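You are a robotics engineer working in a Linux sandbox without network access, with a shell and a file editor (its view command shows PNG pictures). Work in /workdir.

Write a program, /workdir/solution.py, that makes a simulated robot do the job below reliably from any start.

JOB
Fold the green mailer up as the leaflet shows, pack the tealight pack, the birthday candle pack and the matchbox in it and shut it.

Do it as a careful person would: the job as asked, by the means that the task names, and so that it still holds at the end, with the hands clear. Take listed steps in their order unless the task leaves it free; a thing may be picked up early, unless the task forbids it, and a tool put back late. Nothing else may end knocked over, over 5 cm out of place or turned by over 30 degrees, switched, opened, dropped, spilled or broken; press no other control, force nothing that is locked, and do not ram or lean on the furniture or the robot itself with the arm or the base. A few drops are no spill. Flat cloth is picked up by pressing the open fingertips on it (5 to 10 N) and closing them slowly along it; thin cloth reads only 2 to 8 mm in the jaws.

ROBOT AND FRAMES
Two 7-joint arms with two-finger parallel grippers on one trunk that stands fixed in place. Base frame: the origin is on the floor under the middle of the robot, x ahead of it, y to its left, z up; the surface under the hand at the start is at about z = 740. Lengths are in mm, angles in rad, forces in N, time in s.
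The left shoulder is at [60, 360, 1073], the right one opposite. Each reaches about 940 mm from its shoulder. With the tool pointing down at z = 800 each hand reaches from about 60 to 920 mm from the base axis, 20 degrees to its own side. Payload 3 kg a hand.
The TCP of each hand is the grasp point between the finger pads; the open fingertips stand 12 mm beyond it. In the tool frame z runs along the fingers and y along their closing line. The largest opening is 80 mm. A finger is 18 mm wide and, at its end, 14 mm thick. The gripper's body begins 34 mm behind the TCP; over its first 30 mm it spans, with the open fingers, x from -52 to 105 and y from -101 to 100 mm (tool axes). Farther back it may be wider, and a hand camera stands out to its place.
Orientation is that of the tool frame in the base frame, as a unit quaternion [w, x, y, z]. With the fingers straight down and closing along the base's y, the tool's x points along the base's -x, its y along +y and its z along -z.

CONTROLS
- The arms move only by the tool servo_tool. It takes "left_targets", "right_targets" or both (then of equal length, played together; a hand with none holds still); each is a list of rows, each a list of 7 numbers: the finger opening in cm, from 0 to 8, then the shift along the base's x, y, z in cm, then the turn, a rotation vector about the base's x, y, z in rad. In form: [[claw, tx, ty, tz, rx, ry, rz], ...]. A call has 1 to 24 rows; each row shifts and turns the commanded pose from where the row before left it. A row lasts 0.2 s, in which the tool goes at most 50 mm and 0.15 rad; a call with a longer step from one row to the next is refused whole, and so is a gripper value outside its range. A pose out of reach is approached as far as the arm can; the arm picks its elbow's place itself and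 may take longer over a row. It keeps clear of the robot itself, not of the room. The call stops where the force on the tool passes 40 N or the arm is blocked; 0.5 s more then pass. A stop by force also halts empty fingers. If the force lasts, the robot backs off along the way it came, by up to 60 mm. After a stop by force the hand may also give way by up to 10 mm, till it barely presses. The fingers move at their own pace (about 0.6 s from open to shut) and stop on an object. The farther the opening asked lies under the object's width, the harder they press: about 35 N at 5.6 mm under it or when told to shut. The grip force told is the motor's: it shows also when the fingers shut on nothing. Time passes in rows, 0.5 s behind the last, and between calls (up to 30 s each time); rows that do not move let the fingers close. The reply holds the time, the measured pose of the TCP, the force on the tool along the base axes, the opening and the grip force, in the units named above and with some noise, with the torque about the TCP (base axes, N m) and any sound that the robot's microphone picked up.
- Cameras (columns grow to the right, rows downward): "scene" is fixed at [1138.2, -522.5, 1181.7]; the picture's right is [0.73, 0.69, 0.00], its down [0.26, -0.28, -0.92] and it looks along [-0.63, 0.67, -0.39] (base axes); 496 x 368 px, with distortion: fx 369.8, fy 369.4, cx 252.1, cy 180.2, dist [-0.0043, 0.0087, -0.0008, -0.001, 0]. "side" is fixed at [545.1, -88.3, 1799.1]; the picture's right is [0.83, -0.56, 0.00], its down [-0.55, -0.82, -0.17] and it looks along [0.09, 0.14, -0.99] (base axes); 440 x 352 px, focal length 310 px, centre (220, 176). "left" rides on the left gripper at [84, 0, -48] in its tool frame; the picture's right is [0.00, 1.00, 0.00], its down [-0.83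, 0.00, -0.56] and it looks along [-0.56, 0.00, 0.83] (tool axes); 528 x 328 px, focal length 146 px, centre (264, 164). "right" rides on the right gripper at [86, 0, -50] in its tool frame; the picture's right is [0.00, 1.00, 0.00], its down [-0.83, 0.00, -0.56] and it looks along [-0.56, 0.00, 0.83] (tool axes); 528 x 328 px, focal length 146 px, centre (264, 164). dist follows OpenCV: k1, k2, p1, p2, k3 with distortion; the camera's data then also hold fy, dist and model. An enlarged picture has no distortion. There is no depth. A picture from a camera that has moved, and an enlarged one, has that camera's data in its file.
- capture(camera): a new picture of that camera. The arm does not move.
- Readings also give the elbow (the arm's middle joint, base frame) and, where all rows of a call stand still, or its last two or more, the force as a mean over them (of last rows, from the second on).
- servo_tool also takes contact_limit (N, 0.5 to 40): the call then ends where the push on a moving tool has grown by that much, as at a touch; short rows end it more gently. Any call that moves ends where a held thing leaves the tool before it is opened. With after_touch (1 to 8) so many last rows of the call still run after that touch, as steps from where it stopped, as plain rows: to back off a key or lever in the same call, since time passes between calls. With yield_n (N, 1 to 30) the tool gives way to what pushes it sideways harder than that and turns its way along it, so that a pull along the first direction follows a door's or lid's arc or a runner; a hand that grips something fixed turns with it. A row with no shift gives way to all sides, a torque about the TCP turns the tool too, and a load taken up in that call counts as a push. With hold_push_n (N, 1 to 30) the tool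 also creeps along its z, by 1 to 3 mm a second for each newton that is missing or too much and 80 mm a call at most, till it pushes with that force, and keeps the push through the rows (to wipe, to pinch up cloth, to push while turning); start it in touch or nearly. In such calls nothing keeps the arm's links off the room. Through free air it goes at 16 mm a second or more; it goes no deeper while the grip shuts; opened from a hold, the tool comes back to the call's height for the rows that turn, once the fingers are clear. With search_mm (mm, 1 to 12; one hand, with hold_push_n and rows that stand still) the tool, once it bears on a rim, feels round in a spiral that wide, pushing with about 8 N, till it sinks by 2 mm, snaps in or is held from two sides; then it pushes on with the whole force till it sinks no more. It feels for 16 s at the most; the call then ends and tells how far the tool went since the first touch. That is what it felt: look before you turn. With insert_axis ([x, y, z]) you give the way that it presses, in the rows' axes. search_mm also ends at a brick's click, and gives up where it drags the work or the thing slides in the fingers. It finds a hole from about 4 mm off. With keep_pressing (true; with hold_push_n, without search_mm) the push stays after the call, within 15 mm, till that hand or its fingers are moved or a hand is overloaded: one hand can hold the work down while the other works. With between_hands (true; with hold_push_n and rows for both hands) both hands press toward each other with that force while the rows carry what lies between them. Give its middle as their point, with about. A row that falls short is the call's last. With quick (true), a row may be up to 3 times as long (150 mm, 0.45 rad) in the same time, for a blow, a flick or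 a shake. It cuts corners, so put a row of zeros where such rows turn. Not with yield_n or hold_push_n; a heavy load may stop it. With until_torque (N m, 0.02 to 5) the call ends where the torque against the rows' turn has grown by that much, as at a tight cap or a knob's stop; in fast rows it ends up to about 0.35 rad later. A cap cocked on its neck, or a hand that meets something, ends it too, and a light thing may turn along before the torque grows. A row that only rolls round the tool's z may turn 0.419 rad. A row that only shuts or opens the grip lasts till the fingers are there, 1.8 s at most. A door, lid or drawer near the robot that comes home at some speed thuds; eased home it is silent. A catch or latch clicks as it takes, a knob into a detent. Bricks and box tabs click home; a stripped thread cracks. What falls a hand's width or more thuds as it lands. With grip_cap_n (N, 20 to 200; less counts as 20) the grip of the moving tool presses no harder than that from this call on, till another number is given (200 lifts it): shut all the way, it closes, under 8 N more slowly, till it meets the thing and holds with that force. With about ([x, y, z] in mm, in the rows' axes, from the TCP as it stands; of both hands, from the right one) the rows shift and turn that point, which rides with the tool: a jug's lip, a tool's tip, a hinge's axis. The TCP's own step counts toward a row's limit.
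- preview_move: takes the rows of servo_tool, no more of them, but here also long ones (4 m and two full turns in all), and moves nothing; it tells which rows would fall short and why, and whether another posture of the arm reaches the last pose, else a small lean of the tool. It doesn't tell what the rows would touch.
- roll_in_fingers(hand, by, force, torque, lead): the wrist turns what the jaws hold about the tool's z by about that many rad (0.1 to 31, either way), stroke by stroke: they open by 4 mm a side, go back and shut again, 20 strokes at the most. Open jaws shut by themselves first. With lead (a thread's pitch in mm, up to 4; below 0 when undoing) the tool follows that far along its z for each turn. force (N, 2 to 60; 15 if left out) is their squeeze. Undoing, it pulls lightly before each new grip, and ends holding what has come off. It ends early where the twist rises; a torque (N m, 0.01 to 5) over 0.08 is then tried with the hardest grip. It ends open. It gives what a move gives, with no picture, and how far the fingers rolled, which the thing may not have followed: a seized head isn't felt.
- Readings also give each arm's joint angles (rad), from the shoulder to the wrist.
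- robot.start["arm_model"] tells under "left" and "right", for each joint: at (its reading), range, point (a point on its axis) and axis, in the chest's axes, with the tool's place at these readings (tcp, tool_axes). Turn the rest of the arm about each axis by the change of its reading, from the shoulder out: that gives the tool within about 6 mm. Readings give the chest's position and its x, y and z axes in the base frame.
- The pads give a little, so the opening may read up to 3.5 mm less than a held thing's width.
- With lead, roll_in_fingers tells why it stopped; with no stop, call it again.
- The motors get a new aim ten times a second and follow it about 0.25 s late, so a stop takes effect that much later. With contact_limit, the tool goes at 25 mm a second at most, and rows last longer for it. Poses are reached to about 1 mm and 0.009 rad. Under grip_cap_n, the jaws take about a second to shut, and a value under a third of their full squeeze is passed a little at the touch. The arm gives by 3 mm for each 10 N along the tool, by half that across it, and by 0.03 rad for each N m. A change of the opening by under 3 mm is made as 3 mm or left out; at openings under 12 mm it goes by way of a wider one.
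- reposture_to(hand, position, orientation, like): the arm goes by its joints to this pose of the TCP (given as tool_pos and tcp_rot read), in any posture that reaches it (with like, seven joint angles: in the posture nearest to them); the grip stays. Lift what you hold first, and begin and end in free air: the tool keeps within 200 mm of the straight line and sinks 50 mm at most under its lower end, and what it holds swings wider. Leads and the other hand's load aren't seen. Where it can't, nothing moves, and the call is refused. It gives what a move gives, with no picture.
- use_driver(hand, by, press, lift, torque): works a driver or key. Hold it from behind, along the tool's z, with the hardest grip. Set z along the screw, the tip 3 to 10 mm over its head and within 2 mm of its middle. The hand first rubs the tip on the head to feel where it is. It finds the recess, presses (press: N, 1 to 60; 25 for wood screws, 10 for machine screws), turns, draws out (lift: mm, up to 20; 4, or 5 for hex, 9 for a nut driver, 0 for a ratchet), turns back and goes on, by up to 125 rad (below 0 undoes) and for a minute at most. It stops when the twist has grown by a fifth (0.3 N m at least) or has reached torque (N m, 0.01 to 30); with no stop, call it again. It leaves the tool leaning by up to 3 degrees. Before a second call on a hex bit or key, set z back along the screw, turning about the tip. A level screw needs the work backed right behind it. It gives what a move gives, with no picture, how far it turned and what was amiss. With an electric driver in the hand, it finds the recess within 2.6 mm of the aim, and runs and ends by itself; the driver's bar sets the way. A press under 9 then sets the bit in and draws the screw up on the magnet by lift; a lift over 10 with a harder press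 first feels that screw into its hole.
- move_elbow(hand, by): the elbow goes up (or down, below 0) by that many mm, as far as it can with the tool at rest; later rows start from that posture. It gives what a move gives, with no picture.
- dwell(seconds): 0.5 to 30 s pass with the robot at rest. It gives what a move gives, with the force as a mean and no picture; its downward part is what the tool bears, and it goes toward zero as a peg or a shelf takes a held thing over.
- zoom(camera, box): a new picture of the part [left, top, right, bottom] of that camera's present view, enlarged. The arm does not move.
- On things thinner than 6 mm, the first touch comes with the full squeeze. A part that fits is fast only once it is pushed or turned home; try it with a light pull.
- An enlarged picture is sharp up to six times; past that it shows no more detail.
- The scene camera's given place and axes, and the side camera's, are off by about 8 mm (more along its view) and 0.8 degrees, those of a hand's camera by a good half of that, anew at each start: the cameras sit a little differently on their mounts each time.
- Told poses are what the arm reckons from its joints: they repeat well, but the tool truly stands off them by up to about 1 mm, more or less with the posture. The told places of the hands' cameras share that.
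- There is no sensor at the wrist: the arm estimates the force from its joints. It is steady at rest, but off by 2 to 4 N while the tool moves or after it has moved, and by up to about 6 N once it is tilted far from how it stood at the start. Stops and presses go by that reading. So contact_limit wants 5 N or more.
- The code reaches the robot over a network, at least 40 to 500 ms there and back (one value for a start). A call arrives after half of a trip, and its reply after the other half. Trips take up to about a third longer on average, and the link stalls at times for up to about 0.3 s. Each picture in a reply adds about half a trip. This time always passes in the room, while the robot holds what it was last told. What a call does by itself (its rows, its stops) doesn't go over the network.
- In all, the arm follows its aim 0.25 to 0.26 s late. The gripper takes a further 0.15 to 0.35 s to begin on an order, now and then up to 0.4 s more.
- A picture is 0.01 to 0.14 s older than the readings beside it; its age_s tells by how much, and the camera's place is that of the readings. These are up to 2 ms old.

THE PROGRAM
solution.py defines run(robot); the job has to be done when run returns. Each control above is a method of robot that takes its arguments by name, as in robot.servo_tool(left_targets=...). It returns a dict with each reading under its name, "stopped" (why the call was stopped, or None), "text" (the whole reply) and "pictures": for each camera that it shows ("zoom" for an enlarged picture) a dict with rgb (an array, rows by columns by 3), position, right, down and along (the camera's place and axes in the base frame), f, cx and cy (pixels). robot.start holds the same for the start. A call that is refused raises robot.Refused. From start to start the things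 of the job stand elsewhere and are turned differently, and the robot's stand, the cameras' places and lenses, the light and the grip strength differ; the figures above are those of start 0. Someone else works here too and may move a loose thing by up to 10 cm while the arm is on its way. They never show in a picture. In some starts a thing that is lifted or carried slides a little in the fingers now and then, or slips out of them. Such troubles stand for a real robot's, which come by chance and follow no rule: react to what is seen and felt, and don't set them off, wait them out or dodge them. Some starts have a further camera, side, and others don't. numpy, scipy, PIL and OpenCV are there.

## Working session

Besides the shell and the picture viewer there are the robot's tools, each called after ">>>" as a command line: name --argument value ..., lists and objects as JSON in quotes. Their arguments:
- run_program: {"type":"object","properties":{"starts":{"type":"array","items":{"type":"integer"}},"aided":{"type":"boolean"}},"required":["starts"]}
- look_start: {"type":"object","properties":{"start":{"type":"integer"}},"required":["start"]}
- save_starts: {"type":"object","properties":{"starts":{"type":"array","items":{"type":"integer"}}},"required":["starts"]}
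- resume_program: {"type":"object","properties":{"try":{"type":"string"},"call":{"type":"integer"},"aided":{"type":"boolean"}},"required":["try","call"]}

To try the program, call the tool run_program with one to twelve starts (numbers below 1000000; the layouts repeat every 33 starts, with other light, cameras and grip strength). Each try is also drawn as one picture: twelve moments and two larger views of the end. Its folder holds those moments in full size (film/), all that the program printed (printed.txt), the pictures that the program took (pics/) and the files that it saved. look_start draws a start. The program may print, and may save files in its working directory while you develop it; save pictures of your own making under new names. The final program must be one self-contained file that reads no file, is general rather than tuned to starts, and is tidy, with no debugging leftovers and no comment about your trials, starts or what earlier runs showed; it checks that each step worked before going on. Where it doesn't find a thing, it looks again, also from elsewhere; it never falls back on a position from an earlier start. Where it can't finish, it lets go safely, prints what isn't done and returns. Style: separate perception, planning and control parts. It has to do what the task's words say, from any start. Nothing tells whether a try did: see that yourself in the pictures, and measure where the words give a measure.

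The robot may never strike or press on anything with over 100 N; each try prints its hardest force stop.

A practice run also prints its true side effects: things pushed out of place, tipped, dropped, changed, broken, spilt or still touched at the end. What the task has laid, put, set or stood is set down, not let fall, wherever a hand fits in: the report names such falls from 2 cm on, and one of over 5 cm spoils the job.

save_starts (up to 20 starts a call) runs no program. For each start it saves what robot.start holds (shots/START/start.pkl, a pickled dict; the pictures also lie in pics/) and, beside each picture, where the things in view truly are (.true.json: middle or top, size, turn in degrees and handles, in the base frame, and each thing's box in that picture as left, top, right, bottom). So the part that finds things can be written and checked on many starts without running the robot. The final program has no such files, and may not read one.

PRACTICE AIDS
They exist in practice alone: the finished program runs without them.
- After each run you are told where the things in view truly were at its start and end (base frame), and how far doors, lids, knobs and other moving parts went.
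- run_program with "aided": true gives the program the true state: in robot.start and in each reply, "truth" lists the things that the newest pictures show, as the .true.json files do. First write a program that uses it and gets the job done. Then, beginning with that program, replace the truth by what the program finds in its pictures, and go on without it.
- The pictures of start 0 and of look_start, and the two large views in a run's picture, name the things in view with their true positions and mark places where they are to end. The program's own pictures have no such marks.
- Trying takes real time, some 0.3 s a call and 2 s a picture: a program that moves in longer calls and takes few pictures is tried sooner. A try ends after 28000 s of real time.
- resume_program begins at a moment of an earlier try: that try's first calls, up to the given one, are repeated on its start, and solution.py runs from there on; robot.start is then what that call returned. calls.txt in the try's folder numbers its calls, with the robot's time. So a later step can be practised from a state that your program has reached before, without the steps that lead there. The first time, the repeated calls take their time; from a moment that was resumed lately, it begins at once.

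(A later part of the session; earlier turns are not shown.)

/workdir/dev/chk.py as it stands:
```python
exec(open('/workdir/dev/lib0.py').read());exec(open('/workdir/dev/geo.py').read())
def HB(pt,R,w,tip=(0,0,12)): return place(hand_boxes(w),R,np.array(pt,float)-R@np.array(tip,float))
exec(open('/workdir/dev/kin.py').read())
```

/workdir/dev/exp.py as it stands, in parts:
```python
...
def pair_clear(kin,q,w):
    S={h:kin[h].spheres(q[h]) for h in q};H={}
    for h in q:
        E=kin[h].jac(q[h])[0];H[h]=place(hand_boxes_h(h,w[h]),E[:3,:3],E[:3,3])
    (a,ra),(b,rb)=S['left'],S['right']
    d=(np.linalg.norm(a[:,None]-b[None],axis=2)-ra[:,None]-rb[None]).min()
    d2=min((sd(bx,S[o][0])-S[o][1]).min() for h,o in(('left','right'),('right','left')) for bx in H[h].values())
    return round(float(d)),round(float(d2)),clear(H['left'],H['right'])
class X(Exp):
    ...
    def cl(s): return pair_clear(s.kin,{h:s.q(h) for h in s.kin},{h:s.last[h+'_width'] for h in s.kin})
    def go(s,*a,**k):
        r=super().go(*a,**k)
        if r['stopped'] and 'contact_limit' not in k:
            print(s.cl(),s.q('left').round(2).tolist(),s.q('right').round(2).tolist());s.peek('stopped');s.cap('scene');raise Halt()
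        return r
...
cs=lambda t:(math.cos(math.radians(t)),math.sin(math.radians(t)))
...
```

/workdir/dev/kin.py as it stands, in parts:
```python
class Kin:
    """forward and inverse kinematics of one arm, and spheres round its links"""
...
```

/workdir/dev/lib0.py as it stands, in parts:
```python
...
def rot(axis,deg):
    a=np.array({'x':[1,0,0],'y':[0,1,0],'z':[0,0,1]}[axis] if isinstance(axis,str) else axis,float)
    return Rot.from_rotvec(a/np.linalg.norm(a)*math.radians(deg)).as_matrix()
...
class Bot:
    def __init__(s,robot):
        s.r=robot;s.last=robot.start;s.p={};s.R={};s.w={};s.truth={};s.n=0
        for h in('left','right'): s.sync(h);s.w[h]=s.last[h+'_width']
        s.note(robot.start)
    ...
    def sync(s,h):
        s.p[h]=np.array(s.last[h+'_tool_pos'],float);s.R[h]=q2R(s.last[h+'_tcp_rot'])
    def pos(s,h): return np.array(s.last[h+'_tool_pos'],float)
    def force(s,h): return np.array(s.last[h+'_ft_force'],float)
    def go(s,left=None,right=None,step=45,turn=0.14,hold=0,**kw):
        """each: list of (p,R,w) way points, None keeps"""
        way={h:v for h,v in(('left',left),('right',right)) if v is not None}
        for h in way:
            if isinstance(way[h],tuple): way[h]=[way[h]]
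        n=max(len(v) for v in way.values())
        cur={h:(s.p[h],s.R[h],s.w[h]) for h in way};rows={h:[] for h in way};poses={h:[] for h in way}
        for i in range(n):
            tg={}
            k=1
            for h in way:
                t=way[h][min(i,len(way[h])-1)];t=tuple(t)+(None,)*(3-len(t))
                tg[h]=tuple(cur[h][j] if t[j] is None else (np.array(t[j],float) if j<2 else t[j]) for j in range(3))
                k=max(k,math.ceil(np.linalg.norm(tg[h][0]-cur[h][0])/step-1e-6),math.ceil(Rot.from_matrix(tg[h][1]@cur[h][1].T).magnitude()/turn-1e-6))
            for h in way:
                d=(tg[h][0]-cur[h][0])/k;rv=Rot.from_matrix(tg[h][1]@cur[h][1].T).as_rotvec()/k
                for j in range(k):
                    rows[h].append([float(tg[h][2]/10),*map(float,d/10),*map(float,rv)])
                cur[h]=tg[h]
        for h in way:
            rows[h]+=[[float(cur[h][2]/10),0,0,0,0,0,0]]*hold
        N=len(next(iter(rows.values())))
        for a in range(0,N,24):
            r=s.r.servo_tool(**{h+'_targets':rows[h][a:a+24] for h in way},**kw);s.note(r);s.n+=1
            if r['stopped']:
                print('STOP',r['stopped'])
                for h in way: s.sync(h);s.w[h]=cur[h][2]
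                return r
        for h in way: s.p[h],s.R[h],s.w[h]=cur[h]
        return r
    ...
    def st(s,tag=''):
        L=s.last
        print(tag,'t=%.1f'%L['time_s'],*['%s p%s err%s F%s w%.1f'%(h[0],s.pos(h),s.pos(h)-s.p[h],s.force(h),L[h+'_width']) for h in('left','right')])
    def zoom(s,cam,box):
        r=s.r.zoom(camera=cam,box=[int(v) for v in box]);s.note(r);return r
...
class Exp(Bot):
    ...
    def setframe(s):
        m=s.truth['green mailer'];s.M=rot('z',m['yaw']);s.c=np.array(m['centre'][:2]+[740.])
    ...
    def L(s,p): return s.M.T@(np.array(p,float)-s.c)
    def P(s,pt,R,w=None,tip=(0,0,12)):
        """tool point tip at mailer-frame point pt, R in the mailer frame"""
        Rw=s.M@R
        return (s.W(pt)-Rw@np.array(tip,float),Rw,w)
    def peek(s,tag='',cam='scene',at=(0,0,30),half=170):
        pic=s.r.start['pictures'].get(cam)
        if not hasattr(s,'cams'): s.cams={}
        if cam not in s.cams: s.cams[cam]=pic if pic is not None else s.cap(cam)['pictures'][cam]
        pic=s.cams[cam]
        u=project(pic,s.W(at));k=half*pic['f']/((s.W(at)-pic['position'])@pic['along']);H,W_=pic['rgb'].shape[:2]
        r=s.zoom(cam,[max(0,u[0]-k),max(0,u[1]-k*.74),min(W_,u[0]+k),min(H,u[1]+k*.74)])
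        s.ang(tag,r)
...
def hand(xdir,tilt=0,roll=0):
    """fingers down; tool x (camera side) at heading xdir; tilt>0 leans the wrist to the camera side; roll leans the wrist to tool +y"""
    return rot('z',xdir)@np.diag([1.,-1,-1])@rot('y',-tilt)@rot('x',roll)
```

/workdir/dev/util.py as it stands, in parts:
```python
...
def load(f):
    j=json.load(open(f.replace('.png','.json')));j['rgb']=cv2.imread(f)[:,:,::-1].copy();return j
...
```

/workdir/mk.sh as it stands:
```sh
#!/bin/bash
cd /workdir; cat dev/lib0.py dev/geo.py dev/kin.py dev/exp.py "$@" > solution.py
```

View /tmp/m.png

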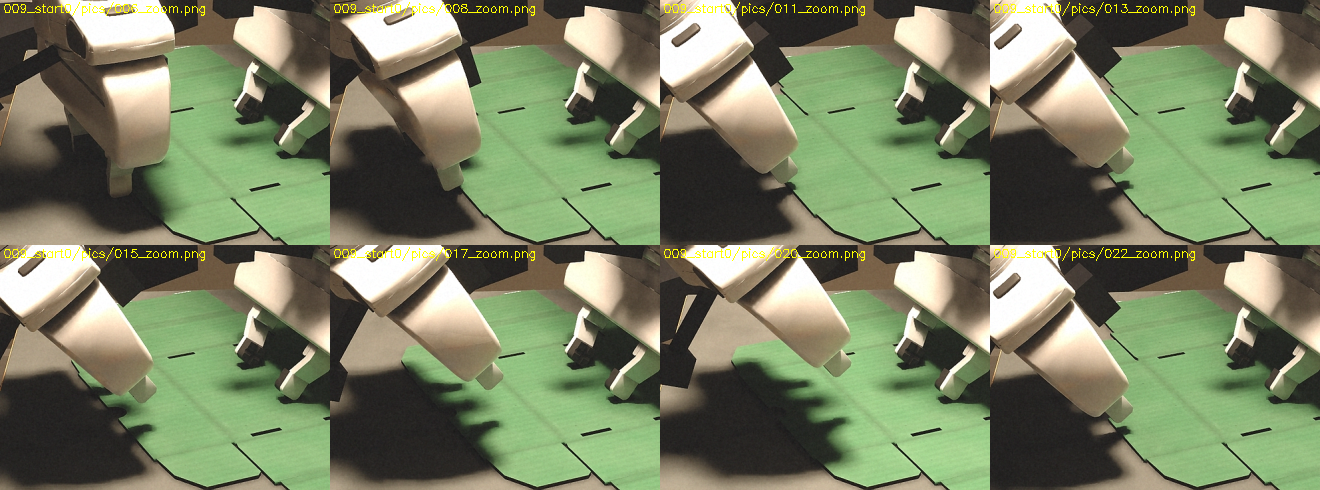

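```bash
cd /workdir; cat > dev/e4.py <<'E'
def main(b):
    RH=hand(270,-38);th=(-9,0,12)
    RP=lambda f:hand(180,0,-f)
    tip=(0,54,12);x=25
    pk=lambda t:b.peek(t,at=(0,-70,30),half=130)
    b.go(left=b.P((-25,15,100),RH,60,th),right=b.P((x,-135,100),RP(0),80,tip))
    b.go(left=b.P((-25,15,15),RH,60,th),right=b.P((x,-130,10),RP(0),80,tip))
    b.go(left=b.P((-25,15,-6),RH,60,th),right=b.P((x,-130,-0.5),RP(0),80,tip),step=5,hold=2);b.st()
    b.go(right=b.P((x,-120,-0.5),RP(0),80,tip),step=3,hold=2);pk('pushed')
    def at(a,dig,over,f):
        c,s=cs(a)
        return b.P((x,-59-(64.3-dig)*c-1.5*s,1.5+(64.3-dig)*s-1.5*c),RP(f),80,(0,54,12-over))
    path=lambda a:at(a,np.interp(a,[0,25,45],[3.3,3,1]),np.interp(a,[0,25,40,60],[0,0.5,3,11]),np.interp(a,[0,6,40,60,90],[0,0,18,20,0]))
    for a in (15,30,45,60):
        b.go(right=[path(t) for t in range(a-12,a+1,3)]);pk('a%d'%a)
    b.go(right=[at(a,-1,11,10) for a in (50,40,30,20)],hold=1);pk('rel')
    b.go(left=[b.P((-25,15,10),RH,60,th),b.P((-25,50,10),RH,60,th),b.P((-25,50,-6),RH,60,th)],step=10);pk('rel');b.setframe()
    def at2(a):
        c,s=cs(a)
        if a<90: return at(a,0,12,np.interp(a,[20,40,60,85],[5,18,20,0]))
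        return b.P((x,-59-52*c-1.5*s,1.5+52*s-1.5*c),RP(0),80,tip)
    for top in (90,110,130,150,165):
        b.go(right=[at2(a) for a in range(20,top+1,10)]+[at2(top)],hold=3);pk('at%d'%top)
        b.go(right=[at2(a) for a in range(top,15,-10)],hold=1);pk('rel')
E
./mk.sh dev/e4.py
```

```text
(no output)
```

>>> run_program --starts '[0]' --aided true

```text
start 0: the program ran to its end; ended at 9 s after 8 calls; force stops 1, the hardest at 40 N; side effects: parcel is still touched; picture: runs/010_start0/film.png
truly, at the start (base frame, mm): green mailer middle [518.0, 186.0, 741.0], turned -23.0 degrees; tealight pack middle [647.0, -114.0, 749.0], turned 82.0 degrees; green mailer inside top [519.0, 190.0, 743.0], turned -23.0 degrees; birthday candle pack middle [774.0, -51.0, 748.0], turned -132.0 degrees; matchbox middle [760.0, 27.0, 748.0], turned -127.0 degrees; green mailer back wall middle [553.0, 270.0, 741.0], turned to -0.0 degrees (shut 90.0, open 0.0); green mailer left back ear middle [450.0, 312.0, 741.0], turned to 0.0 degrees (shut 90.0, open 0.0); green mailer lid middle [588.0, 353.0, 741.0], turned to -0.0 degrees (shut 90.0, open 0.0); green mailer right back ear middle [655.0, 226.0, 741.0], turned to 0.0 degrees (shut 90.0, open 0.0); green mailer left outer wall middle [406.0, 233.0, 741.0], turned to -0.0 degrees (shut 90.0, open 0.0); green mailer left lid wing middle [495.0, 393.0, 741.0], turned to 0.0 degrees (shut 90.0, open 0.0); green mailer right outer wall middle [629.0, 139.0, 741.0], turned to -0.0 degrees (shut 90.0, open 0.0); green mailer right lid wing middle [681.0, 315.0, 741.0], turned to 0.0 degrees (shut 90.0, open 0.0); green mailer left wall top middle [373.0, 246.0, 741.0], turned to 0.0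 degrees (shut 90.0, open 0.0); green mailer front wall middle [483.0, 102.0, 741.0], turned to 0.0 degrees (shut 90.0, open 0.0); green mailer right wall top middle [663.0, 125.0, 741.0], turned to 0.0 degrees (shut 90.0, open 0.0)
truly, at the end (base frame, mm): green mailer middle [519.0, 188.0, 741.0], turned -23.0 degrees; tealight pack middle [647.0, -114.0, 749.0], turned 82.0 degrees; green mailer inside top [521.0, 191.0, 743.0], turned -23.0 degrees; birthday candle pack middle [774.0, -51.0, 748.0], turned -132.0 degrees; matchbox middle [760.0, 27.0, 748.0], turned -127.0 degrees; green mailer back wall middle [554.0, 272.0, 741.0], turned to -0.0 degrees (shut 90.0, open 0.0); green mailer front wall middle [484.0, 103.0, 742.0], turned to 1.2 degrees (shut 90.0, open 0.0); green mailer left outer wall middle [407.0, 234.0, 742.0], turned to 0.0 degrees (shut 90.0, open 0.0); green mailer left back ear middle [451.0, 313.0, 742.0], turned to 0.0 degrees (shut 90.0, open 0.0); green mailer right front ear middle [587.0, 62.0, 742.0], turned to 0.0 degrees (shut 90.0, open 0.0); green mailer left wall top middle [374.0, 248.0, 742.0], turned to -0.0 degrees (shut 90.0, open 0.0); green mailer left front ear middle [382.0, 147.0, 742.0], turned to 0.0 degrees (shut 90.0, open 0.0); green mailer right outer wall middle [631.0, 141.0, 742.0], turned to 0.0 degrees (shut 90.0, open 0.0); green mailer right back ear middle [656.0, 228.0, 742.0], turned to 0.0 degrees (shut 90.0, open 0.0); green mailer left inner wall middle [342.0, 261.0, 742.0], turned to -0.0 degrees (shut 90.0, open 0.0); green mailer lid middle [589.0, 355.0, 742.0], turned to 0.0 degrees (shut 90.0, open 0.0)
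truly, parts that move: green mailer back wall turns from 90 (shut) to 0 (open) degrees: -0 at the start, -0 to -0 on the way, -0 at the end; green mailer left back ear turns from 90 (shut) to 0 (open) degrees: 0 at the start, 0 to 0 on the way, 0 at the end; green mailer lid turns from 90 (shut) to 0 (open) degrees: -0 at the start, -0 to -0 on the way, 0 at the end; green mailer right back ear turns from 90 (shut) to 0 (open) degrees: 0 at the start, 0 to 0 on the way, 0 at the end; green mailer left outer wall turns from 90 (shut) to 0 (open) degrees: -0 at the start, -0 to -0 on the way, 0 at the end; green mailer left lid wing turns from 90 (shut) to 0 (open) degrees: 0 at the start, 0 to 0 on the way, 0 at the end; green mailer right outer wall turns from 90 (shut) to 0 (open) degrees: -0 at the start, -0 to -0 on the way, 0 at the end; green mailer right lid wing turns from 90 (shut) to 0 (open) degrees: 0 at the start, 0 to 0 on the way, 0 at the end
 t=5.8 l p[500.8 209.7 757.8] err[-0.2 -0.1  8.8] F[-7.6  1.2 25.5] w60.1 r p[468.5   6.8 752.9] err[-0.6 -0.1  1.4] F[-0.7 -2.4  3.1] w80.0
pushed cl(119, 104, (38.1, 'cam', 'palm3')) |  | box (array([0., 0., 1.]), -23.0, 0) | FL [-7.1 -1.7 25.3] FR [-0.2 -9.4  4.6]
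STOP stopped in row 3 (left hand): the force on the tool passed its limit at 40 N (the readings are from after the stop); the commanded pose is now the measured one
(117, 103, (37.2, 'cam', 'palm3')) [0.05, 0.53, 0.12, 2.28, 0.93, 0.76, 0.5] [0.61, 0.61, 0.11, 2.14, -0.16, 0.4, 1.26]
stopped cl(117, 103, (37.2, 'cam', 'palm3')) | F=1 | box (array([0.1, 2.2, 1. ]), -23.0, 0) | FL [0.7 0.9 0.4] FR [ 1.3 -1.4  0. ]
```

```bash
cd /workdir; cat > dev/e6.py <<'E'
def main(b):
    RH=hand(270,-38);th=(-9,0,12)
    RP=lambda f:hand(180,0,-f)
    tip=(0,54,12);x=25
    b.go(left=b.P((-25,15,100),RH,60,th),right=b.P((x,-135,100),RP(0),80,tip))
    b.go(left=b.P((-25,15,15),RH,60,th),right=b.P((x,-130,10),RP(0),80,tip))
    b.go(left=b.P((-25,15,-6),RH,60,th),step=5,hold=2);b.st()
    for k in range(2):
        b.go(right=[b.P((x,-130,z),RP(0),80,tip) for z in (15,20,30,40,20,10)]);b.st('air')
    b.go(right=b.P((x,-130,-0.5),RP(0),80,tip),step=5)
    b.go(right=b.P((x,-120,-0.5),RP(0),80,tip),step=3,hold=2)
    def at(a,dig,over,f):
        c,s=cs(a)
        return b.P((x,-59-(64.3-dig)*c-1.5*s,1.5+(64.3-dig)*s-1.5*c),RP(f),80,(0,54,12-over))
    path=lambda a:at(a,np.interp(a,[0,25,45],[3.3,3,1]),np.interp(a,[0,25,40,60],[0,0.5,3,11]),np.interp(a,[0,6,40,60,90],[0,0,18,20,0]))
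    for a in list(range(1,12))+list(range(12,61,3)):
        r=b.go(right=path(a));print(a,'L',b.M.T@b.force('left'),b.M.T@(b.pos('left')-b.p['left']),r['left_torque'],'R',b.M.T@b.force('right'),b.M.T@(b.pos('right')-b.p['right']))
        if a%15==0: b.peek('',at=(0,-70,30),half=130)
E
./mk.sh dev/e6.py
```

```text
(no output)
```

>>> run_program --starts '[0]' --aided true

```text
start 0: the program ran to its end; ended at 16 s after 12 calls; force stops 1, the hardest at 40 N; side effects: parcel is still touched; picture: runs/011_start0/film.png
truly, at the start (base frame, mm): green mailer middle [518.0, 186.0, 741.0], turned -23.0 degrees; tealight pack middle [647.0, -114.0, 749.0], turned 82.0 degrees; green mailer inside top [519.0, 190.0, 743.0], turned -23.0 degrees; birthday candle pack middle [774.0, -51.0, 748.0], turned -132.0 degrees; matchbox middle [760.0, 27.0, 748.0], turned -127.0 degrees; green mailer back wall middle [553.0, 270.0, 741.0], turned to -0.0 degrees (shut 90.0, open 0.0); green mailer left back ear middle [450.0, 312.0, 741.0], turned to 0.0 degrees (shut 90.0, open 0.0); green mailer lid middle [588.0, 353.0, 741.0], turned to -0.0 degrees (shut 90.0, open 0.0); green mailer right back ear middle [655.0, 226.0, 741.0], turned to 0.0 degrees (shut 90.0, open 0.0); green mailer left outer wall middle [406.0, 233.0, 741.0], turned to -0.0 degrees (shut 90.0, open 0.0); green mailer left lid wing middle [495.0, 393.0, 741.0], turned to 0.0 degrees (shut 90.0, open 0.0); green mailer right outer wall middle [629.0, 139.0, 741.0], turned to -0.0 degrees (shut 90.0, open 0.0); green mailer right lid wing middle [681.0, 315.0, 741.0], turned to 0.0 degrees (shut 90.0, open 0.0); green mailer left wall top middle [373.0, 246.0, 741.0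], turned to 0.0 degrees (shut 90.0, open 0.0); green mailer front wall middle [483.0, 102.0, 741.0], turned to 0.0 degrees (shut 90.0, open 0.0); green mailer right wall top middle [663.0, 125.0, 741.0], turned to 0.0 degrees (shut 90.0, open 0.0)
truly, at the end (base frame, mm): green mailer middle [519.0, 187.0, 741.0], turned -23.0 degrees; tealight pack middle [647.0, -114.0, 749.0], turned 82.0 degrees; green mailer inside top [520.0, 191.0, 743.0], turned -23.0 degrees; birthday candle pack middle [774.0, -51.0, 748.0], turned -132.0 degrees; matchbox middle [760.0, 27.0, 748.0], turned -127.0 degrees; green mailer back wall middle [554.0, 272.0, 741.0], turned to -0.0 degrees (shut 90.0, open 0.0); green mailer front wall middle [484.0, 103.0, 742.0], turned to 0.7 degrees (shut 90.0, open 0.0); green mailer left outer wall middle [407.0, 234.0, 742.0], turned to 0.0 degrees (shut 90.0, open 0.0); green mailer left back ear middle [451.0, 313.0, 742.0], turned to 0.0 degrees (shut 90.0, open 0.0); green mailer right front ear middle [587.0, 62.0, 742.0], turned to 0.0 degrees (shut 90.0, open 0.0); green mailer left wall top middle [374.0, 248.0, 742.0], turned to -0.0 degrees (shut 90.0, open 0.0); green mailer left front ear middle [381.0, 147.0, 742.0], turned to 0.0 degrees (shut 90.0, open 0.0); green mailer right outer wall middle [630.0, 141.0, 742.0], turned to 0.0 degrees (shut 90.0, open 0.0); green mailer right back ear middle [656.0, 228.0, 742.0], turned to 0.0 degrees (shut 90.0, open 0.0); green mailer left inner wall middle [341.0, 261.0, 742.0], turned to -0.0 degrees (shut 90.0, open 0.0); green mailer lid middle [588.0, 355.0, 741.0], turned to 0.0 degrees (shut 90.0, open 0.0)
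truly, parts that move: green mailer back wall turns from 90 (shut) to 0 (open) degrees: -0 at the start, -0 to -0 on the way, -0 at the end; green mailer left back ear turns from 90 (shut) to 0 (open) degrees: 0 at the start, 0 to 0 on the way, 0 at the end; green mailer lid turns from 90 (shut) to 0 (open) degrees: -0 at the start, -0 to -0 on the way, 0 at the end; green mailer right back ear turns from 90 (shut) to 0 (open) degrees: 0 at the start, 0 to 0 on the way, 0 at the end; green mailer left outer wall turns from 90 (shut) to 0 (open) degrees: -0 at the start, -0 to -0 on the way, 0 at the end; green mailer left lid wing turns from 90 (shut) to 0 (open) degrees: 0 at the start, 0 to 0 on the way, 0 at the end; green mailer right outer wall turns from 90 (shut) to 0 (open) degrees: -0 at the start, -0 to -0 on the way, 0 at the end; green mailer right lid wing turns from 90 (shut) to 0 (open) degrees: 0 at the start, 0 to 0 on the way, 0 at the end
 t=5.8 l p[501.3 209.5 757.9] err[ 0.3 -0.3  8.9] F[-5.9 -0.5 25.2] w60.1 r p[468.4   6.2 762.1] err[-0.7 -0.7  0.1] F[-0.7 -1.4  0.3] w80.0
air t=7.7 l p[501.3 209.5 757.9] err[ 0.3 -0.3  8.9] F[-6.1 -0.5 26.3] w60.1 r p[468.9   6.4 762.4] err[-0.2 -0.5  0.4] F[-0.5 -0.7  0.9] w80.0
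air t=9.5 l p[501.3 209.5 757.9] err[ 0.3 -0.3  8.9] F[-6.  -0.8 25.9] w60.1 r p[468.7   6.7 762.3] err[-0.4 -0.2  0.3] F[ 0.6 -0.3  0.3] w80.0
1 L [-4.7 -2.7 25.1] [ 0.5 -0.2  8.9] [-0.29, 0.31, 0.1] R [-0.1 -6.4  2.3] [-0.4 -3.  -0. ]
2 L [-4.7 -2.7 25.2] [ 0.5 -0.1  8.9] [-0.29, 0.3, 0.09] R [ 0.4 -5.1  0.1] [-0.4 -3.  -0.8]
STOP stopped in row 1 (left hand): the force on the tool passed its limit at 40 N (the readings are from after the stop); the commanded pose is now the measured one
(118, 103, (37.6, 'cam', 'palm3')) [0.05, 0.53, 0.12, 2.28, 0.92, 0.76, 0.5] [0.62, 0.61, 0.1, 2.15, -0.16, 0.4, 1.25]
stopped cl(118, 103, (37.6, 'cam', 'palm3')) | F=1 | box (array([0.5, 1.3, 1. ]), -23.0, 0) | FL [-0.   1.3  1.2] FR [-0.  -0.7 -0.2]
```

```bash
cd /workdir; cat >> dev/chk.py <<'E'
exec(open('/workdir/dev/exp.py').read())
import pickle
def start(s): return pickle.load(open(f'/workdir/shots/{s}/start.pkl','rb'))
E
python3 - <<'E'
exec(open('/workdir/dev/chk.py').read())
d=start(0);kin={h:Kin(d,h) for h in('left','right')}
M=rot('z',-23);c=np.array([518,186,740.])
def ik(h,pt,R,tip):
    Rw=M@R;q,ok=kin[h].ik(c+M@np.array(pt,float)-Rw@np.array(tip,float),Rw,d[h+'_joint angles']);return q
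# run 006
ql=ik('left',(0,30,7),hand(90,30),(0,0,12))
for y,z in((-75,52),(-68,54),(-57,55)):
    qr=ik('right',(-30,y,z),hand(180),(0,54,12));print('006',y,pair_clear(kin,{'left':ql,'right':qr},{'left':0,'right':80}))
ql=ik('left',(0,45,5),hand(90,12),(0,0,12))
for y,z in((-105,35),(-95,43),(-89,46)):
    qr=ik('right',(20,y,z),hand(180),(0,54,12));print('007',y,pair_clear(kin,{'left':ql,'right':qr},{'left':0,'right':80}))
print(ik('left',(-25,15,3),hand(270,-38),(-9,0,12)).round(2).tolist(),ik('right',(25,-120,0),hand(180),(0,54,12)).round(2).tolist())
E
```

```text
006 -75 (61, 39, (44.7, 'blk', 'palm'))
006 -68 (55, 33, (39.6, 'blk', 'palm'))
006 -57 (45, 24, (30.6, 'blk', 'palm'))
007 -105 (49, 35, (42.3, 'nose', 'palm3'))
007 -95 (40, 26, (32.3, 'nose', 'palm3'))
007 -89 (34, 24, (26.3, 'nose', 'palm3'))
[0.01, 0.53, 0.16, 2.28, 0.9, 0.74, 0.52] [0.62, 0.62, 0.1, 2.14, -0.15, 0.39, 1.25]
```

```bash
cd /workdir; cat > dev/e7.py <<'E'
def main(b):
    go=lambda **k:Bot.go(b,**k)
    RP=lambda f:hand(180,0,-f)
    tip=(0,54,12);x=25
    def at(a,dig,over,f):
        c,s=cs(a)
        return b.P((x,-59-(64.3-dig)*c-1.5*s,1.5+(64.3-dig)*s-1.5*c),RP(f),80,(0,54,12-over))
    go(left=b.P((-25,15,100),hand(270,0),60),right=b.P((x,-135,100),RP(0),80,tip))
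    for name,RH,th,w,z,keep in (('flat25',hand(270,0),(0,0,12),60,-5,0),('flat15',hand(270,0),(0,0,12),60,-2,0),('tilt25',hand(270,-38),(-9,0,12),60,-6,0),
                           ('keep20',hand(270,0),(0,0,12),60,3.5,20),('tilt15shut',hand(270,-20),(-9,0,12),0,-2,0),('tilt25',hand(270,-38),(-9,0,12),60,-6,0)):
        go(left=b.P((-10,15,15),RH,w,th),right=b.P((x,-130,10),RP(0),80,tip))
        go(left=b.P((-10,15,z),RH,w,th),right=b.P((x,-130,-0.5),RP(0),80,tip),step=5,hold=2)
        if keep:
            r=go(left=b.P((-10,15,z),RH,w,th),hold=12,hold_push_n=keep,keep_pressing=True);print(r['text'][:150].replace('\n',' '))
        print(name,b.M.T@b.force('left'),b.L(b.pos('left')),b.cl())
        go(right=b.P((x,-120,-0.5),RP(0),80,tip),step=3,hold=2)
        r=go(right=[at(a,3.3,0,0) for a in (2,4,6,8,10)])
        if r['stopped']: print(r['text'][-300:].replace('\n',' '))
        b.peek(name,at=(0,-70,30),half=130)
        go(right=b.P((x,-135,15),RP(0),80,tip))
        b.sync('left');go(left=b.P((-10,15,15),RH,w,th));b.peek('',at=(0,-70,30),half=130);b.setframe()
E
./mk.sh dev/e7.py
```

```text
(no output)
```

>>> run_program --starts '[0]' --aided true

```text
start 0: the program ran to its end; ended at 58 s after 50 calls; force stops 3, the hardest at 48 N; side effects: none; picture: runs/012_start0/film.png
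truly, at the start (base frame, mm): green mailer middle [518.0, 186.0, 741.0], turned -23.0 degrees; tealight pack middle [647.0, -114.0, 749.0], turned 82.0 degrees; green mailer inside top [519.0, 190.0, 743.0], turned -23.0 degrees; birthday candle pack middle [774.0, -51.0, 748.0], turned -132.0 degrees; matchbox middle [760.0, 27.0, 748.0], turned -127.0 degrees; green mailer back wall middle [553.0, 270.0, 741.0], turned to -0.0 degrees (shut 90.0, open 0.0); green mailer left back ear middle [450.0, 312.0, 741.0], turned to 0.0 degrees (shut 90.0, open 0.0); green mailer lid middle [588.0, 353.0, 741.0], turned to -0.0 degrees (shut 90.0, open 0.0); green mailer right back ear middle [655.0, 226.0, 741.0], turned to 0.0 degrees (shut 90.0, open 0.0); green mailer left outer wall middle [406.0, 233.0, 741.0], turned to -0.0 degrees (shut 90.0, open 0.0); green mailer left lid wing middle [495.0, 393.0, 741.0], turned to 0.0 degrees (shut 90.0, open 0.0); green mailer right outer wall middle [629.0, 139.0, 741.0], turned to -0.0 degrees (shut 90.0, open 0.0); green mailer right lid wing middle [681.0, 315.0, 741.0], turned to 0.0 degrees (shut 90.0, open 0.0); green mailer left wall top middle [373.0, 246.0, 741.0], turned to 0.0 degrees (shut 90.0, open 0.0); green mailer front wall middle [483.0, 102.0, 741.0], turned to 0.0 degrees (shut 90.0, open 0.0); green mailer right wall top middle [663.0, 125.0, 741.0], turned to 0.0 degrees (shut 90.0, open 0.0)
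truly, at the end (base frame, mm): green mailer middle [522.0, 197.0, 741.0], turned -22.0 degrees; tealight pack middle [647.0, -114.0, 749.0], turned 82.0 degrees; green mailer inside top [524.0, 201.0, 743.0], turned -22.0 degrees; birthday candle pack middle [774.0, -51.0, 748.0], turned -132.0 degrees; matchbox middle [760.0, 27.0, 748.0], turned -127.0 degrees; green mailer back wall middle [556.0, 282.0, 741.0], turned to -0.0 degrees (shut 90.0, open 0.0); green mailer front wall middle [489.0, 112.0, 742.0], turned to 0.0 degrees (shut 90.0, open 0.0); green mailer left outer wall middle [410.0, 242.0, 742.0], turned to 0.0 degrees (shut 90.0, open 0.0); green mailer left back ear middle [452.0, 322.0, 742.0], turned to 0.0 degrees (shut 90.0, open 0.0); green mailer right outer wall middle [635.0, 152.0, 742.0], turned to 0.0 degrees (shut 90.0, open 0.0); green mailer right front ear middle [593.0, 72.0, 742.0], turned to 0.0 degrees (shut 90.0, open 0.0); green mailer right back ear middle [659.0, 240.0, 742.0], turned to 0.0 degrees (shut 90.0, open 0.0); green mailer left front ear middle [386.0, 154.0, 742.0], turned to 0.0 degrees (shut 90.0, open 0.0); green mailer left wall top middle [377.0, 255.0, 742.0], turned to 0.0 degrees (shut 90.0, open 0.0); green mailer lid middle [590.0, 366.0, 742.0], turned to 0.0 degrees (shut 90.0, open 0.0); green mailer right wall top middle [668.0, 139.0, 742.0], turned to 0.0 degrees (shut 90.0, open 0.0)
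truly, parts that move: green mailer back wall turns from 90 (shut) to 0 (open) degrees: -0 at the start, -0 to -0 on the way, -0 at the end; green mailer left back ear turns from 90 (shut) to 0 (open) degrees: 0 at the start, 0 to 0 on the way, 0 at the end; green mailer lid turns from 90 (shut) to 0 (open) degrees: -0 at the start, -0 to -0 on the way, 0 at the end; green mailer right back ear turns from 90 (shut) to 0 (open) degrees: 0 at the start, 0 to 0 on the way, 0 at the end; green mailer left outer wall turns from 90 (shut) to 0 (open) degrees: -0 at the start, -0 to -0 on the way, 0 at the end; green mailer left lid wing turns from 90 (shut) to 0 (open) degrees: 0 at the start, 0 to 0 on the way, 0 at the end; green mailer right outer wall turns from 90 (shut) to 0 (open) degrees: -0 at the start, -0 to -0 on the way, 0 at the end; green mailer right lid wing turns from 90 (shut) to 0 (open) degrees: 0 at the start, 0 to 0 on the way, 0 at the end
ssed its limit at 40 N (the readings are from after the stop); the commanded pose is now the measured one
flat25 cl(54, 45, (-6.2, 'cam', 'palm2')) | F=1 | box (array([-0.3,  3.2,  2. ]), -23.0, 0) | FL [ 0.3  0.1 -1.3] FR [ 0.2 -1.4 -0.2]
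 cl(63, 54, (-7.1, 'cam', 'palm2')) | F=1 | box (array([-0.3,  3.2,  1. ]), -23.0, 0) | FL [-0.1 -0.  -1.9] FR [-0.7 -0.1  1.5]
flat15 [-6.2 -0.7 15.5] [-9.5 15.  15.1] (60, 50, (-7.6, 'cam', 'palm2'))
flat15 cl(54, 45, (-6.7, 'cam', 'palm2')) | F=8 | box (array([0.5, 1.3, 1. ]), -22.0, 0) | FL [-4.9 -0.1 14.7] FR [ 1.2 -4.4 -1.3]
 cl(64, 55, (-5.5, 'cam', 'palm2')) |  | box (array([0.5, 1.3, 2. ]), -22.0, 0) | FL [ 0.8 -0.9 -1.5] FR [2.3 0.3 2.3]
STOP stopped in row 6 (left hand): the force on the tool passed its limit at 48 N (the readings are from after the stop); the commanded pose is now the measured one
tilt25 [-2.   0.9  2.9] [-9.8 16.7 18. ] (129, 108, (44.4, 'cam', 'plug'))
tilt25 cl(120, 101, (34.6, 'cam', 'palm3')) |  | box (array([-0.6,  4.1,  1. ]), -22.0, 0) | FL [ 0.   0.  -0.7] FR [ 0.6 -0.2  0.2]
 cl(135, 113, (49.6, 'cam', 'plug')) |  | box (array([-0.6,  4.1,  2. ]), -22.0, 0) | FL [-0.2  0.6 -2.7] FR [ 0.3 -0.7 -0.4]
time_s: 34.5 left_tool_pos: [518.1, 210.8, 755.3] left_tcp_rot: [-0.001, -0.56, 0.829, -0.001] left_ft_force: [-6.1, 1.0, 18.7] left_mean force: [-6.2
keep20 [-6.  -1.4 18.7] [-9.  14.5 15.3] (60, 50, (-7.8, 'cam', 'palm2'))
keep20 cl(54, 44, (-7.9, 'cam', 'palm2')) | F=8 | box (array([0., 0., 1.]), -22.0, 0) | FL [-5.5  1.  20.3] FR [ 0.1 -6.  -3.3]
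 cl(65, 55, (-6.0, 'cam', 'palm2')) |  | box (array([0., 0., 1.]), -22.0, 0) | FL [ 0.9 -0.1 -2.2] FR [-0.3 -0.9 -2.3]
STOP stopped in row 5 (left hand): the force on the tool passed its limit at 42 N (the readings are from after the stop); the commanded pose is now the measured one
tilt15shut [-2.   0.3  3.5] [-10.5  12.1  17.6] (74, 70, (8.9, 'cam', 'palm3'))
tilt15shut cl(63, 58, (-3.9, 'cam', 'palm3')) | F=1 | box (array([-0.2,  3.2,  1. ]), -22.0, 0) | FL [-1.7  1.7  3.5] FR [-0.6 -0.4 -1.8]
 cl(76, 72, (10.4, 'cam', 'palm3')) | F=1 | box (array([-0.2,  3.2,  2. ]), -22.0, 0) | FL [-0.1  0.4 -2.2] FR [-1.2  0.1 -1. ]
tilt25 [-6.8 -1.7 30.3] [-9.6 14.8 17.9] (129, 107, (44.1, 'cam', 'plug'))
tilt25 cl(120, 102, (35.4, 'cam', 'palm3')) | F=8 | box (array([0., 0., 1.]), -22.0, 0) | FL [-6.8 -1.3 30.5] FR [ 1.1 -5.1 -2.5]
 cl(133, 116, (49.3, 'cam', 'palm3')) |  | box (array([0., 0., 1.]), -22.0, 0) | FL [ 0.9  1.  -2.4] FR [ 0.9 -0.6 -1.2]
```

```bash
cd /workdir; cat > dev/e4.py <<'E'
def main(b):
    RH=hand(270,-38);th=(-9,0,12)
    RP=lambda f:hand(180,0,-f)
    tip=(0,54,12);x=25
    pk=lambda t:b.peek(t,at=(0,-70,30),half=130)
    def hold(y,n):
        b.go(left=b.P((-25,y,12),RH,60,th));b.go(left=b.P((-25,y,4),RH,60,th),step=4)
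        b.go(left=b.P((-25,y,4),RH,60,th),hold=8,hold_push_n=n,keep_pressing=True,insert_axis=[0,0,-1]);b.sync('left');print(b.force('left'))
    b.go(left=b.P((-25,15,100),RH,60,th),right=b.P((x,-135,100),RP(0),80,tip))
    b.go(left=b.P((-25,15,15),RH,60,th),right=b.P((x,-130,10),RP(0),80,tip))
    hold(15,17)
    b.go(right=b.P((x,-130,0),RP(0),80,tip),step=3)
    b.go(right=b.P((x,-120,0),RP(0),80,tip),step=3,hold=2);pk('pushed')
    def at(a,dig,over,f):
        c,s=cs(a)
        return b.P((x,-59-(64.3-dig)*c-1.5*s,1.5+(64.3-dig)*s-1.5*c),RP(f),80,(0,54,12-over))
    path=lambda a:at(a,np.interp(a,[0,25,45],[3.3,3,1]),np.interp(a,[0,25,40,60],[0,0.5,3,11]),np.interp(a,[0,6,40,60,90],[0,0,18,20,0]))
    for a in (15,30,45,60):
        b.go(right=[path(t) for t in range(a-12,a+1,3)]);pk('a%d'%a)
    b.go(right=[at(a,-1,11,10) for a in (50,40,30,20)],hold=1);pk('rel')
    b.go(left=b.P((-25,15,12),RH,60,th));hold(50,12);pk('rel');b.setframe()
    def at2(a):
        c,s=cs(a)
        if a<90: return at(a,0,12,np.interp(a,[20,40,60,85],[5,18,20,0]))
        return b.P((x,-59-52*c-1.5*s,1.5+52*s-1.5*c),RP(0),80,tip)
    for top in (90,110,130,150,160):
        b.go(right=[at2(a) for a in range(20,top+1,10)]+[at2(top)],hold=3);pk('at%d'%top)
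        b.go(right=[at2(a) for a in range(top,15,-10)],hold=1);pk('rel')
E
./mk.sh dev/e4.py
```

```text
(no output)
```

>>> run_program --starts '[0]' --aided true

```text
start 0: the program ran to its end; ended at 17 s after 15 calls; force stops 1, the hardest at 40 N; side effects: parcel is still touched; picture: runs/013_start0/film.png
truly, at the start (base frame, mm): green mailer middle [518.0, 186.0, 741.0], turned -23.0 degrees; tealight pack middle [647.0, -114.0, 749.0], turned 82.0 degrees; green mailer inside top [519.0, 190.0, 743.0], turned -23.0 degrees; birthday candle pack middle [774.0, -51.0, 748.0], turned -132.0 degrees; matchbox middle [760.0, 27.0, 748.0], turned -127.0 degrees; green mailer back wall middle [553.0, 270.0, 741.0], turned to -0.0 degrees (shut 90.0, open 0.0); green mailer left back ear middle [450.0, 312.0, 741.0], turned to 0.0 degrees (shut 90.0, open 0.0); green mailer lid middle [588.0, 353.0, 741.0], turned to -0.0 degrees (shut 90.0, open 0.0); green mailer right back ear middle [655.0, 226.0, 741.0], turned to 0.0 degrees (shut 90.0, open 0.0); green mailer left outer wall middle [406.0, 233.0, 741.0], turned to -0.0 degrees (shut 90.0, open 0.0); green mailer left lid wing middle [495.0, 393.0, 741.0], turned to 0.0 degrees (shut 90.0, open 0.0); green mailer right outer wall middle [629.0, 139.0, 741.0], turned to -0.0 degrees (shut 90.0, open 0.0); green mailer right lid wing middle [681.0, 315.0, 741.0], turned to 0.0 degrees (shut 90.0, open 0.0); green mailer left wall top middle [373.0, 246.0, 741.0], turned to 0.0 degrees (shut 90.0, open 0.0); green mailer front wall middle [483.0, 102.0, 741.0], turned to 0.0 degrees (shut 90.0, open 0.0); green mailer right wall top middle [663.0, 125.0, 741.0], turned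 to 0.0 degrees (shut 90.0, open 0.0)
truly, at the end (base frame, mm): green mailer middle [520.0, 190.0, 741.0], turned -22.0 degrees; tealight pack middle [647.0, -114.0, 749.0], turned 82.0 degrees; green mailer inside top [521.0, 194.0, 743.0], turned -22.0 degrees; birthday candle pack middle [774.0, -51.0, 748.0], turned -132.0 degrees; matchbox middle [760.0, 27.0, 748.0], turned -127.0 degrees; green mailer back wall middle [554.0, 276.0, 742.0], turned to 0.0 degrees (shut 90.0, open 0.0); green mailer front wall middle [487.0, 106.0, 747.0], turned to 9.7 degrees (shut 90.0, open 0.0); green mailer left outer wall middle [407.0, 235.0, 742.0], turned to 0.0 degrees (shut 90.0, open 0.0); green mailer left back ear middle [450.0, 315.0, 742.0], turned to 0.0 degrees (shut 90.0, open 0.0); green mailer right front ear middle [591.0, 66.0, 747.0], turned to 0.0 degrees (shut 90.0, open 0.0); green mailer left wall top middle [374.0, 248.0, 742.0], turned to 0.0 degrees (shut 90.0, open 0.0); green mailer left front ear middle [384.0, 148.0, 747.0], turned to 0.0 degrees (shut 90.0, open 0.0); green mailer right outer wall middle [633.0, 146.0, 742.0], turned to 0.0 degrees (shut 90.0, open 0.0); green mailer right back ear middle [657.0, 233.0, 742.0], turned to 0.0 degrees (shut 90.0, open 0.0); green mailer left inner wall middle [341.0, 261.0, 742.0], turned to 0.0 degrees (shut 90.0, open 0.0); green mailer lid middle [586.0, 359.0, 742.0], turned to -0.0 degrees (shut 90.0, open 0.0)
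truly, parts that move: green mailer back wall turns from 90 (shut) to 0 (open) degrees: -0 at the start, -0 to -0 on the way, 0 at the end; green mailer left back ear turns from 90 (shut) to 0 (open) degrees: 0 at the start, 0 to 0 on the way, 0 at the end; green mailer lid turns from 90 (shut) to 0 (open) degrees: -0 at the start, -0 to -0 on the way, -0 at the end; green mailer right back ear turns from 90 (shut) to 0 (open) degrees: 0 at the start, 0 to 0 on the way, 0 at the end; green mailer left outer wall turns from 90 (shut) to 0 (open) degrees: -0 at the start, -0 to -0 on the way, 0 at the end; green mailer left lid wing turns from 90 (shut) to 0 (open) degrees: 0 at the start, 0 to 0 on the way, 0 at the end; green mailer right outer wall turns from 90 (shut) to 0 (open) degrees: -0 at the start, -0 to -0 on the way, 0 at the end; green mailer right lid wing turns from 90 (shut) to 0 (open) degrees: 0 at the start, 0 to 0 on the way, 0 at the end
[-3.1 -1.  17.1]
pushed cl(119, 104, (38.3, 'cam', 'palm3')) |  | box (array([0., 0., 1.]), -23.0, 0) | FL [-1.9 -1.9 16.7] FR [-1.3 -8.6  3.9]
a15 cl(135, 112, (43.7, 'cam', 'palm3')) | F=11 | box (array([0.5, 1.3, 1. ]), -23.0, 0) | FL [-3.3  1.8 16.8] FR [ 0.8 -3.6 -3.3]
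a30 cl(157, 112, (47.9, 'cam', 'palm2')) | F=24 | box (array([0.1, 2.2, 1. ]), -22.0, 0) | FL [-2.6  2.  16.3] FR [ 0.8 -5.1 -1.9]
STOP stopped in row 5 (left hand): the force on the tool passed its limit at 40 N (the readings are from after the stop); the commanded pose is now the measured one
(165, 113, (47.7, 'cam', 'palm')) [0.05, 0.53, 0.12, 2.28, 0.92, 0.75, 0.51] [0.4, 0.6, 0.3, 2.28, -0.1, 0.01, 1.12]
stopped cl(165, 113, (47.7, 'cam', 'palm')) | F=10 | box (array([0.3, 4.5, 2. ]), -22.0, 0) | FL [-0.1  1.  -1.3] FR [ 0.2 -0.3 -0.1]
```

```bash
cd /workdir; sed -i "s/print('STOP',r\['stopped'\])/s.quiet or print('STOP',r['stopped'][:90])/; s/s.truth={};s.n=0/s.truth={};s.n=0;s.quiet=False/" dev/lib0.py
cat > dev/e7.py <<'E'
def main(b):
    b.quiet=True
    go=lambda **k:Bot.go(b,**k)
    RP=lambda f:hand(180,0,-f)
    tip=(0,54,12);x=20
    def at(a,dig,over,f):
        c,s=cs(a)
        return b.P((x,-59-(64.3-dig)*c-1.5*s,1.5+(64.3-dig)*s-1.5*c),RP(f),80,(0,54,12-over))
    go(left=b.P((-25,15,100),hand(270,0),60),right=b.P((x,-135,100),RP(0),80,tip))
    def look():
        r=b.zoom('scene',[200,150,370,290]);b.setframe()
    for name,RH,th,w in (('flat',hand(90,0),(0,0,12),60),('tilt',hand(270,-38),(-9,0,12),60),('tiltcam',hand(90,18),(9,0,12),60),('roll',hand(0,0,20),(0,54,12),80)):
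      for n in (12,22):
        out=[]
        for mode in ('slide','lift','lift','slide','lift'):
            look()
            go(left=b.P((0,25,12),RH,w,th),right=b.P((x,-130,10),RP(0),80,tip))
            go(left=b.P((0,25,3.5),RH,w,th),right=b.P((x,-130,0),RP(0),80,tip),step=4)
            r=go(left=b.P((0,25,3-n*.3),RH,w,th),step=1.5,hold=1)
            f=b.force('left')[2]
            if r['stopped']: out.append('press!')
            else:
                r=go(right=b.P((x,-120,0),RP(0),80,tip),step=3)
                if r['stopped']: out.append('push!')
                else:
                    r=go(right=b.P((x,-111,0),RP(0),80,tip),step=2) if mode=='slide' else go(right=[at(a,3.3,0,0) for a in (2,4,6,8,10)])
                    out.append('%s%s(%.0f,%.0f)'%(mode,'!'+r['stopped'][11:22] if r['stopped'] else '',f,(b.M.T@b.force('right'))[1]))
            go(right=b.P((x,-135,15),RP(0),80,tip))
            go(left=b.P((0,25,12),RH,w,th))
        print(name,n,out,b.cl())
        look();go(left=b.P((0,25,2),RH,w,th),step=2);p=b.p['left']+np.array([518,186,740])-b.c
        go(left=(p,None,None),step=8);go(left=(p+[0,0,15],None,None))
E
./mk.sh dev/e7.py
```

```text
(no output)
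```

>>> run_program --starts '[0]' --aided true

```text
start 0: the program ran to its end; ended at 384 s after 353 calls; force stops 0; side effects: none; picture: runs/014_start0/film.png
truly, at the start (base frame, mm): green mailer middle [518.0, 186.0, 741.0], turned -23.0 degrees; tealight pack middle [647.0, -114.0, 749.0], turned 82.0 degrees; green mailer inside top [519.0, 190.0, 743.0], turned -23.0 degrees; birthday candle pack middle [774.0, -51.0, 748.0], turned -132.0 degrees; matchbox middle [760.0, 27.0, 748.0], turned -127.0 degrees; green mailer back wall middle [553.0, 270.0, 741.0], turned to -0.0 degrees (shut 90.0, open 0.0); green mailer left back ear middle [450.0, 312.0, 741.0], turned to 0.0 degrees (shut 90.0, open 0.0); green mailer lid middle [588.0, 353.0, 741.0], turned to -0.0 degrees (shut 90.0, open 0.0); green mailer right back ear middle [655.0, 226.0, 741.0], turned to 0.0 degrees (shut 90.0, open 0.0); green mailer left outer wall middle [406.0, 233.0, 741.0], turned to -0.0 degrees (shut 90.0, open 0.0); green mailer left lid wing middle [495.0, 393.0, 741.0], turned to 0.0 degrees (shut 90.0, open 0.0); green mailer right outer wall middle [629.0, 139.0, 741.0], turned to -0.0 degrees (shut 90.0, open 0.0); green mailer right lid wing middle [681.0, 315.0, 741.0], turned to 0.0 degrees (shut 90.0, open 0.0); green mailer left wall top middle [373.0, 246.0, 741.0], turned to 0.0 degrees (shut 90.0, open 0.0); green mailer front wall middle [483.0, 102.0, 741.0], turned to 0.0 degrees (shut 90.0, open 0.0); green mailer right wall top middle [663.0, 125.0, 741.0], turned to 0.0 degrees (shut 90.0, open 0.0)
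truly, at the end (base frame, mm): green mailer middle [518.0, 186.0, 741.0], turned -23.0 degrees; tealight pack middle [647.0, -114.0, 749.0], turned 82.0 degrees; green mailer inside top [519.0, 190.0, 743.0], turned -23.0 degrees; birthday candle pack middle [774.0, -51.0, 748.0], turned -132.0 degrees; matchbox middle [760.0, 27.0, 748.0], turned -127.0 degrees; green mailer back wall middle [553.0, 270.0, 741.0], turned to -0.0 degrees (shut 90.0, open 0.0); green mailer left back ear middle [450.0, 312.0, 741.0], turned to 0.0 degrees (shut 90.0, open 0.0); green mailer lid middle [588.0, 353.0, 741.0], turned to -0.0 degrees (shut 90.0, open 0.0); green mailer left outer wall middle [406.0, 233.0, 741.0], turned to -0.0 degrees (shut 90.0, open 0.0); green mailer front wall middle [483.0, 102.0, 741.0], turned to 0.0 degrees (shut 90.0, open 0.0); green mailer right back ear middle [655.0, 226.0, 741.0], turned to 0.0 degrees (shut 90.0, open 0.0); green mailer left lid wing middle [495.0, 393.0, 741.0], turned to 0.0 degrees (shut 90.0, open 0.0); green mailer right outer wall middle [629.0, 139.0, 741.0], turned to -0.0 degrees (shut 90.0, open 0.0); green mailer right front ear middle [586.0, 60.0, 741.0], turned to -0.0 degrees (shut 90.0, open 0.0); green mailer left wall top middle [373.0, 246.0, 741.0], turned to 0.0 degrees (shut 90.0, open 0.0); green mailer right lid wing middle [681.0, 315.0, 741.0], turned to 0.0 degrees (shut 90.0, open 0.0)
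truly, parts that move: green mailer back wall turns from 90 (shut) to 0 (open) degrees: -0 at the start, -0 to -0 on the way, -0 at the end; green mailer left back ear turns from 90 (shut) to 0 (open) degrees: 0 at the start, 0 to 0 on the way, 0 at the end; green mailer lid turns from 90 (shut) to 0 (open) degrees: -0 at the start, -0 to -0 on the way, -0 at the end; green mailer right back ear turns from 90 (shut) to 0 (open) degrees: 0 at the start, 0 to 0 on the way, 0 at the end; green mailer left outer wall turns from 90 (shut) to 0 (open) degrees: -0 at the start, -0 to -0 on the way, -0 at the end; green mailer left lid wing turns from 90 (shut) to 0 (open) degrees: 0 at the start, 0 to 0 on the way, 0 at the end; green mailer right outer wall turns from 90 (shut) to 0 (open) degrees: -0 at the start, -0 to -0 on the way, -0 at the end; green mailer right lid wing turns from 90 (shut) to 0 (open) degrees: 0 at the start, 0 to 0 on the way, 0 at the end
flat 12 ['slide(-0,-1)', 'lift(0,-1)', 'lift(1,-2)', 'slide(-1,-0)', 'lift(0,-1)'] (9, 1, (20.7, 'palm3', 'palm3'))
flat 22 ['slide(0,-1)', 'lift(-1,1)', 'lift(-1,-1)', 'slide(0,1)', 'lift(2,-1)'] (8, 0, (19.1, 'palm3', 'palm3'))
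tilt 12 ['slide(-1,1)', 'lift(-1,0)', 'lift(-0,-0)', 'slide(1,-1)', 'lift(1,0)'] (-4, -13, (41.5, 'palm3', 'plug'))
tilt 22 ['slide(-0,-1)', 'lift(0,-1)', 'lift(0,0)', 'slide(0,1)', 'lift(-1,0)'] (-3, -13, (42.5, 'palm3', 'plug'))
tiltcam 12 ['slide(-0,1)', 'lift(-0,-1)', 'lift(-1,1)', 'slide(-1,1)', 'lift(-1,-1)'] (31, 50, (111.2, 'tip-', 'palm2'))
tiltcam 22 ['slide(-1,-1)', 'lift(-0,-0)', 'lift(-1,1)', 'slide(-1,-0)', 'lift(-1,-0)'] (31, 51, (110.3, 'tip-', 'palm2'))
roll 12 ['slide(1,-0)', 'lift(2,0)', 'lift(0,0)', 'slide(0,-1)', 'lift(1,0)'] (31, 24, (91.8, 'nose', 'palm3'))
roll 22 ['slide(1,-0)', 'lift(1,0)', 'lift(1,1)', 'slide(1,2)', 'lift(1,1)'] (32, 24, (89.8, 'nose', 'palm3'))
```

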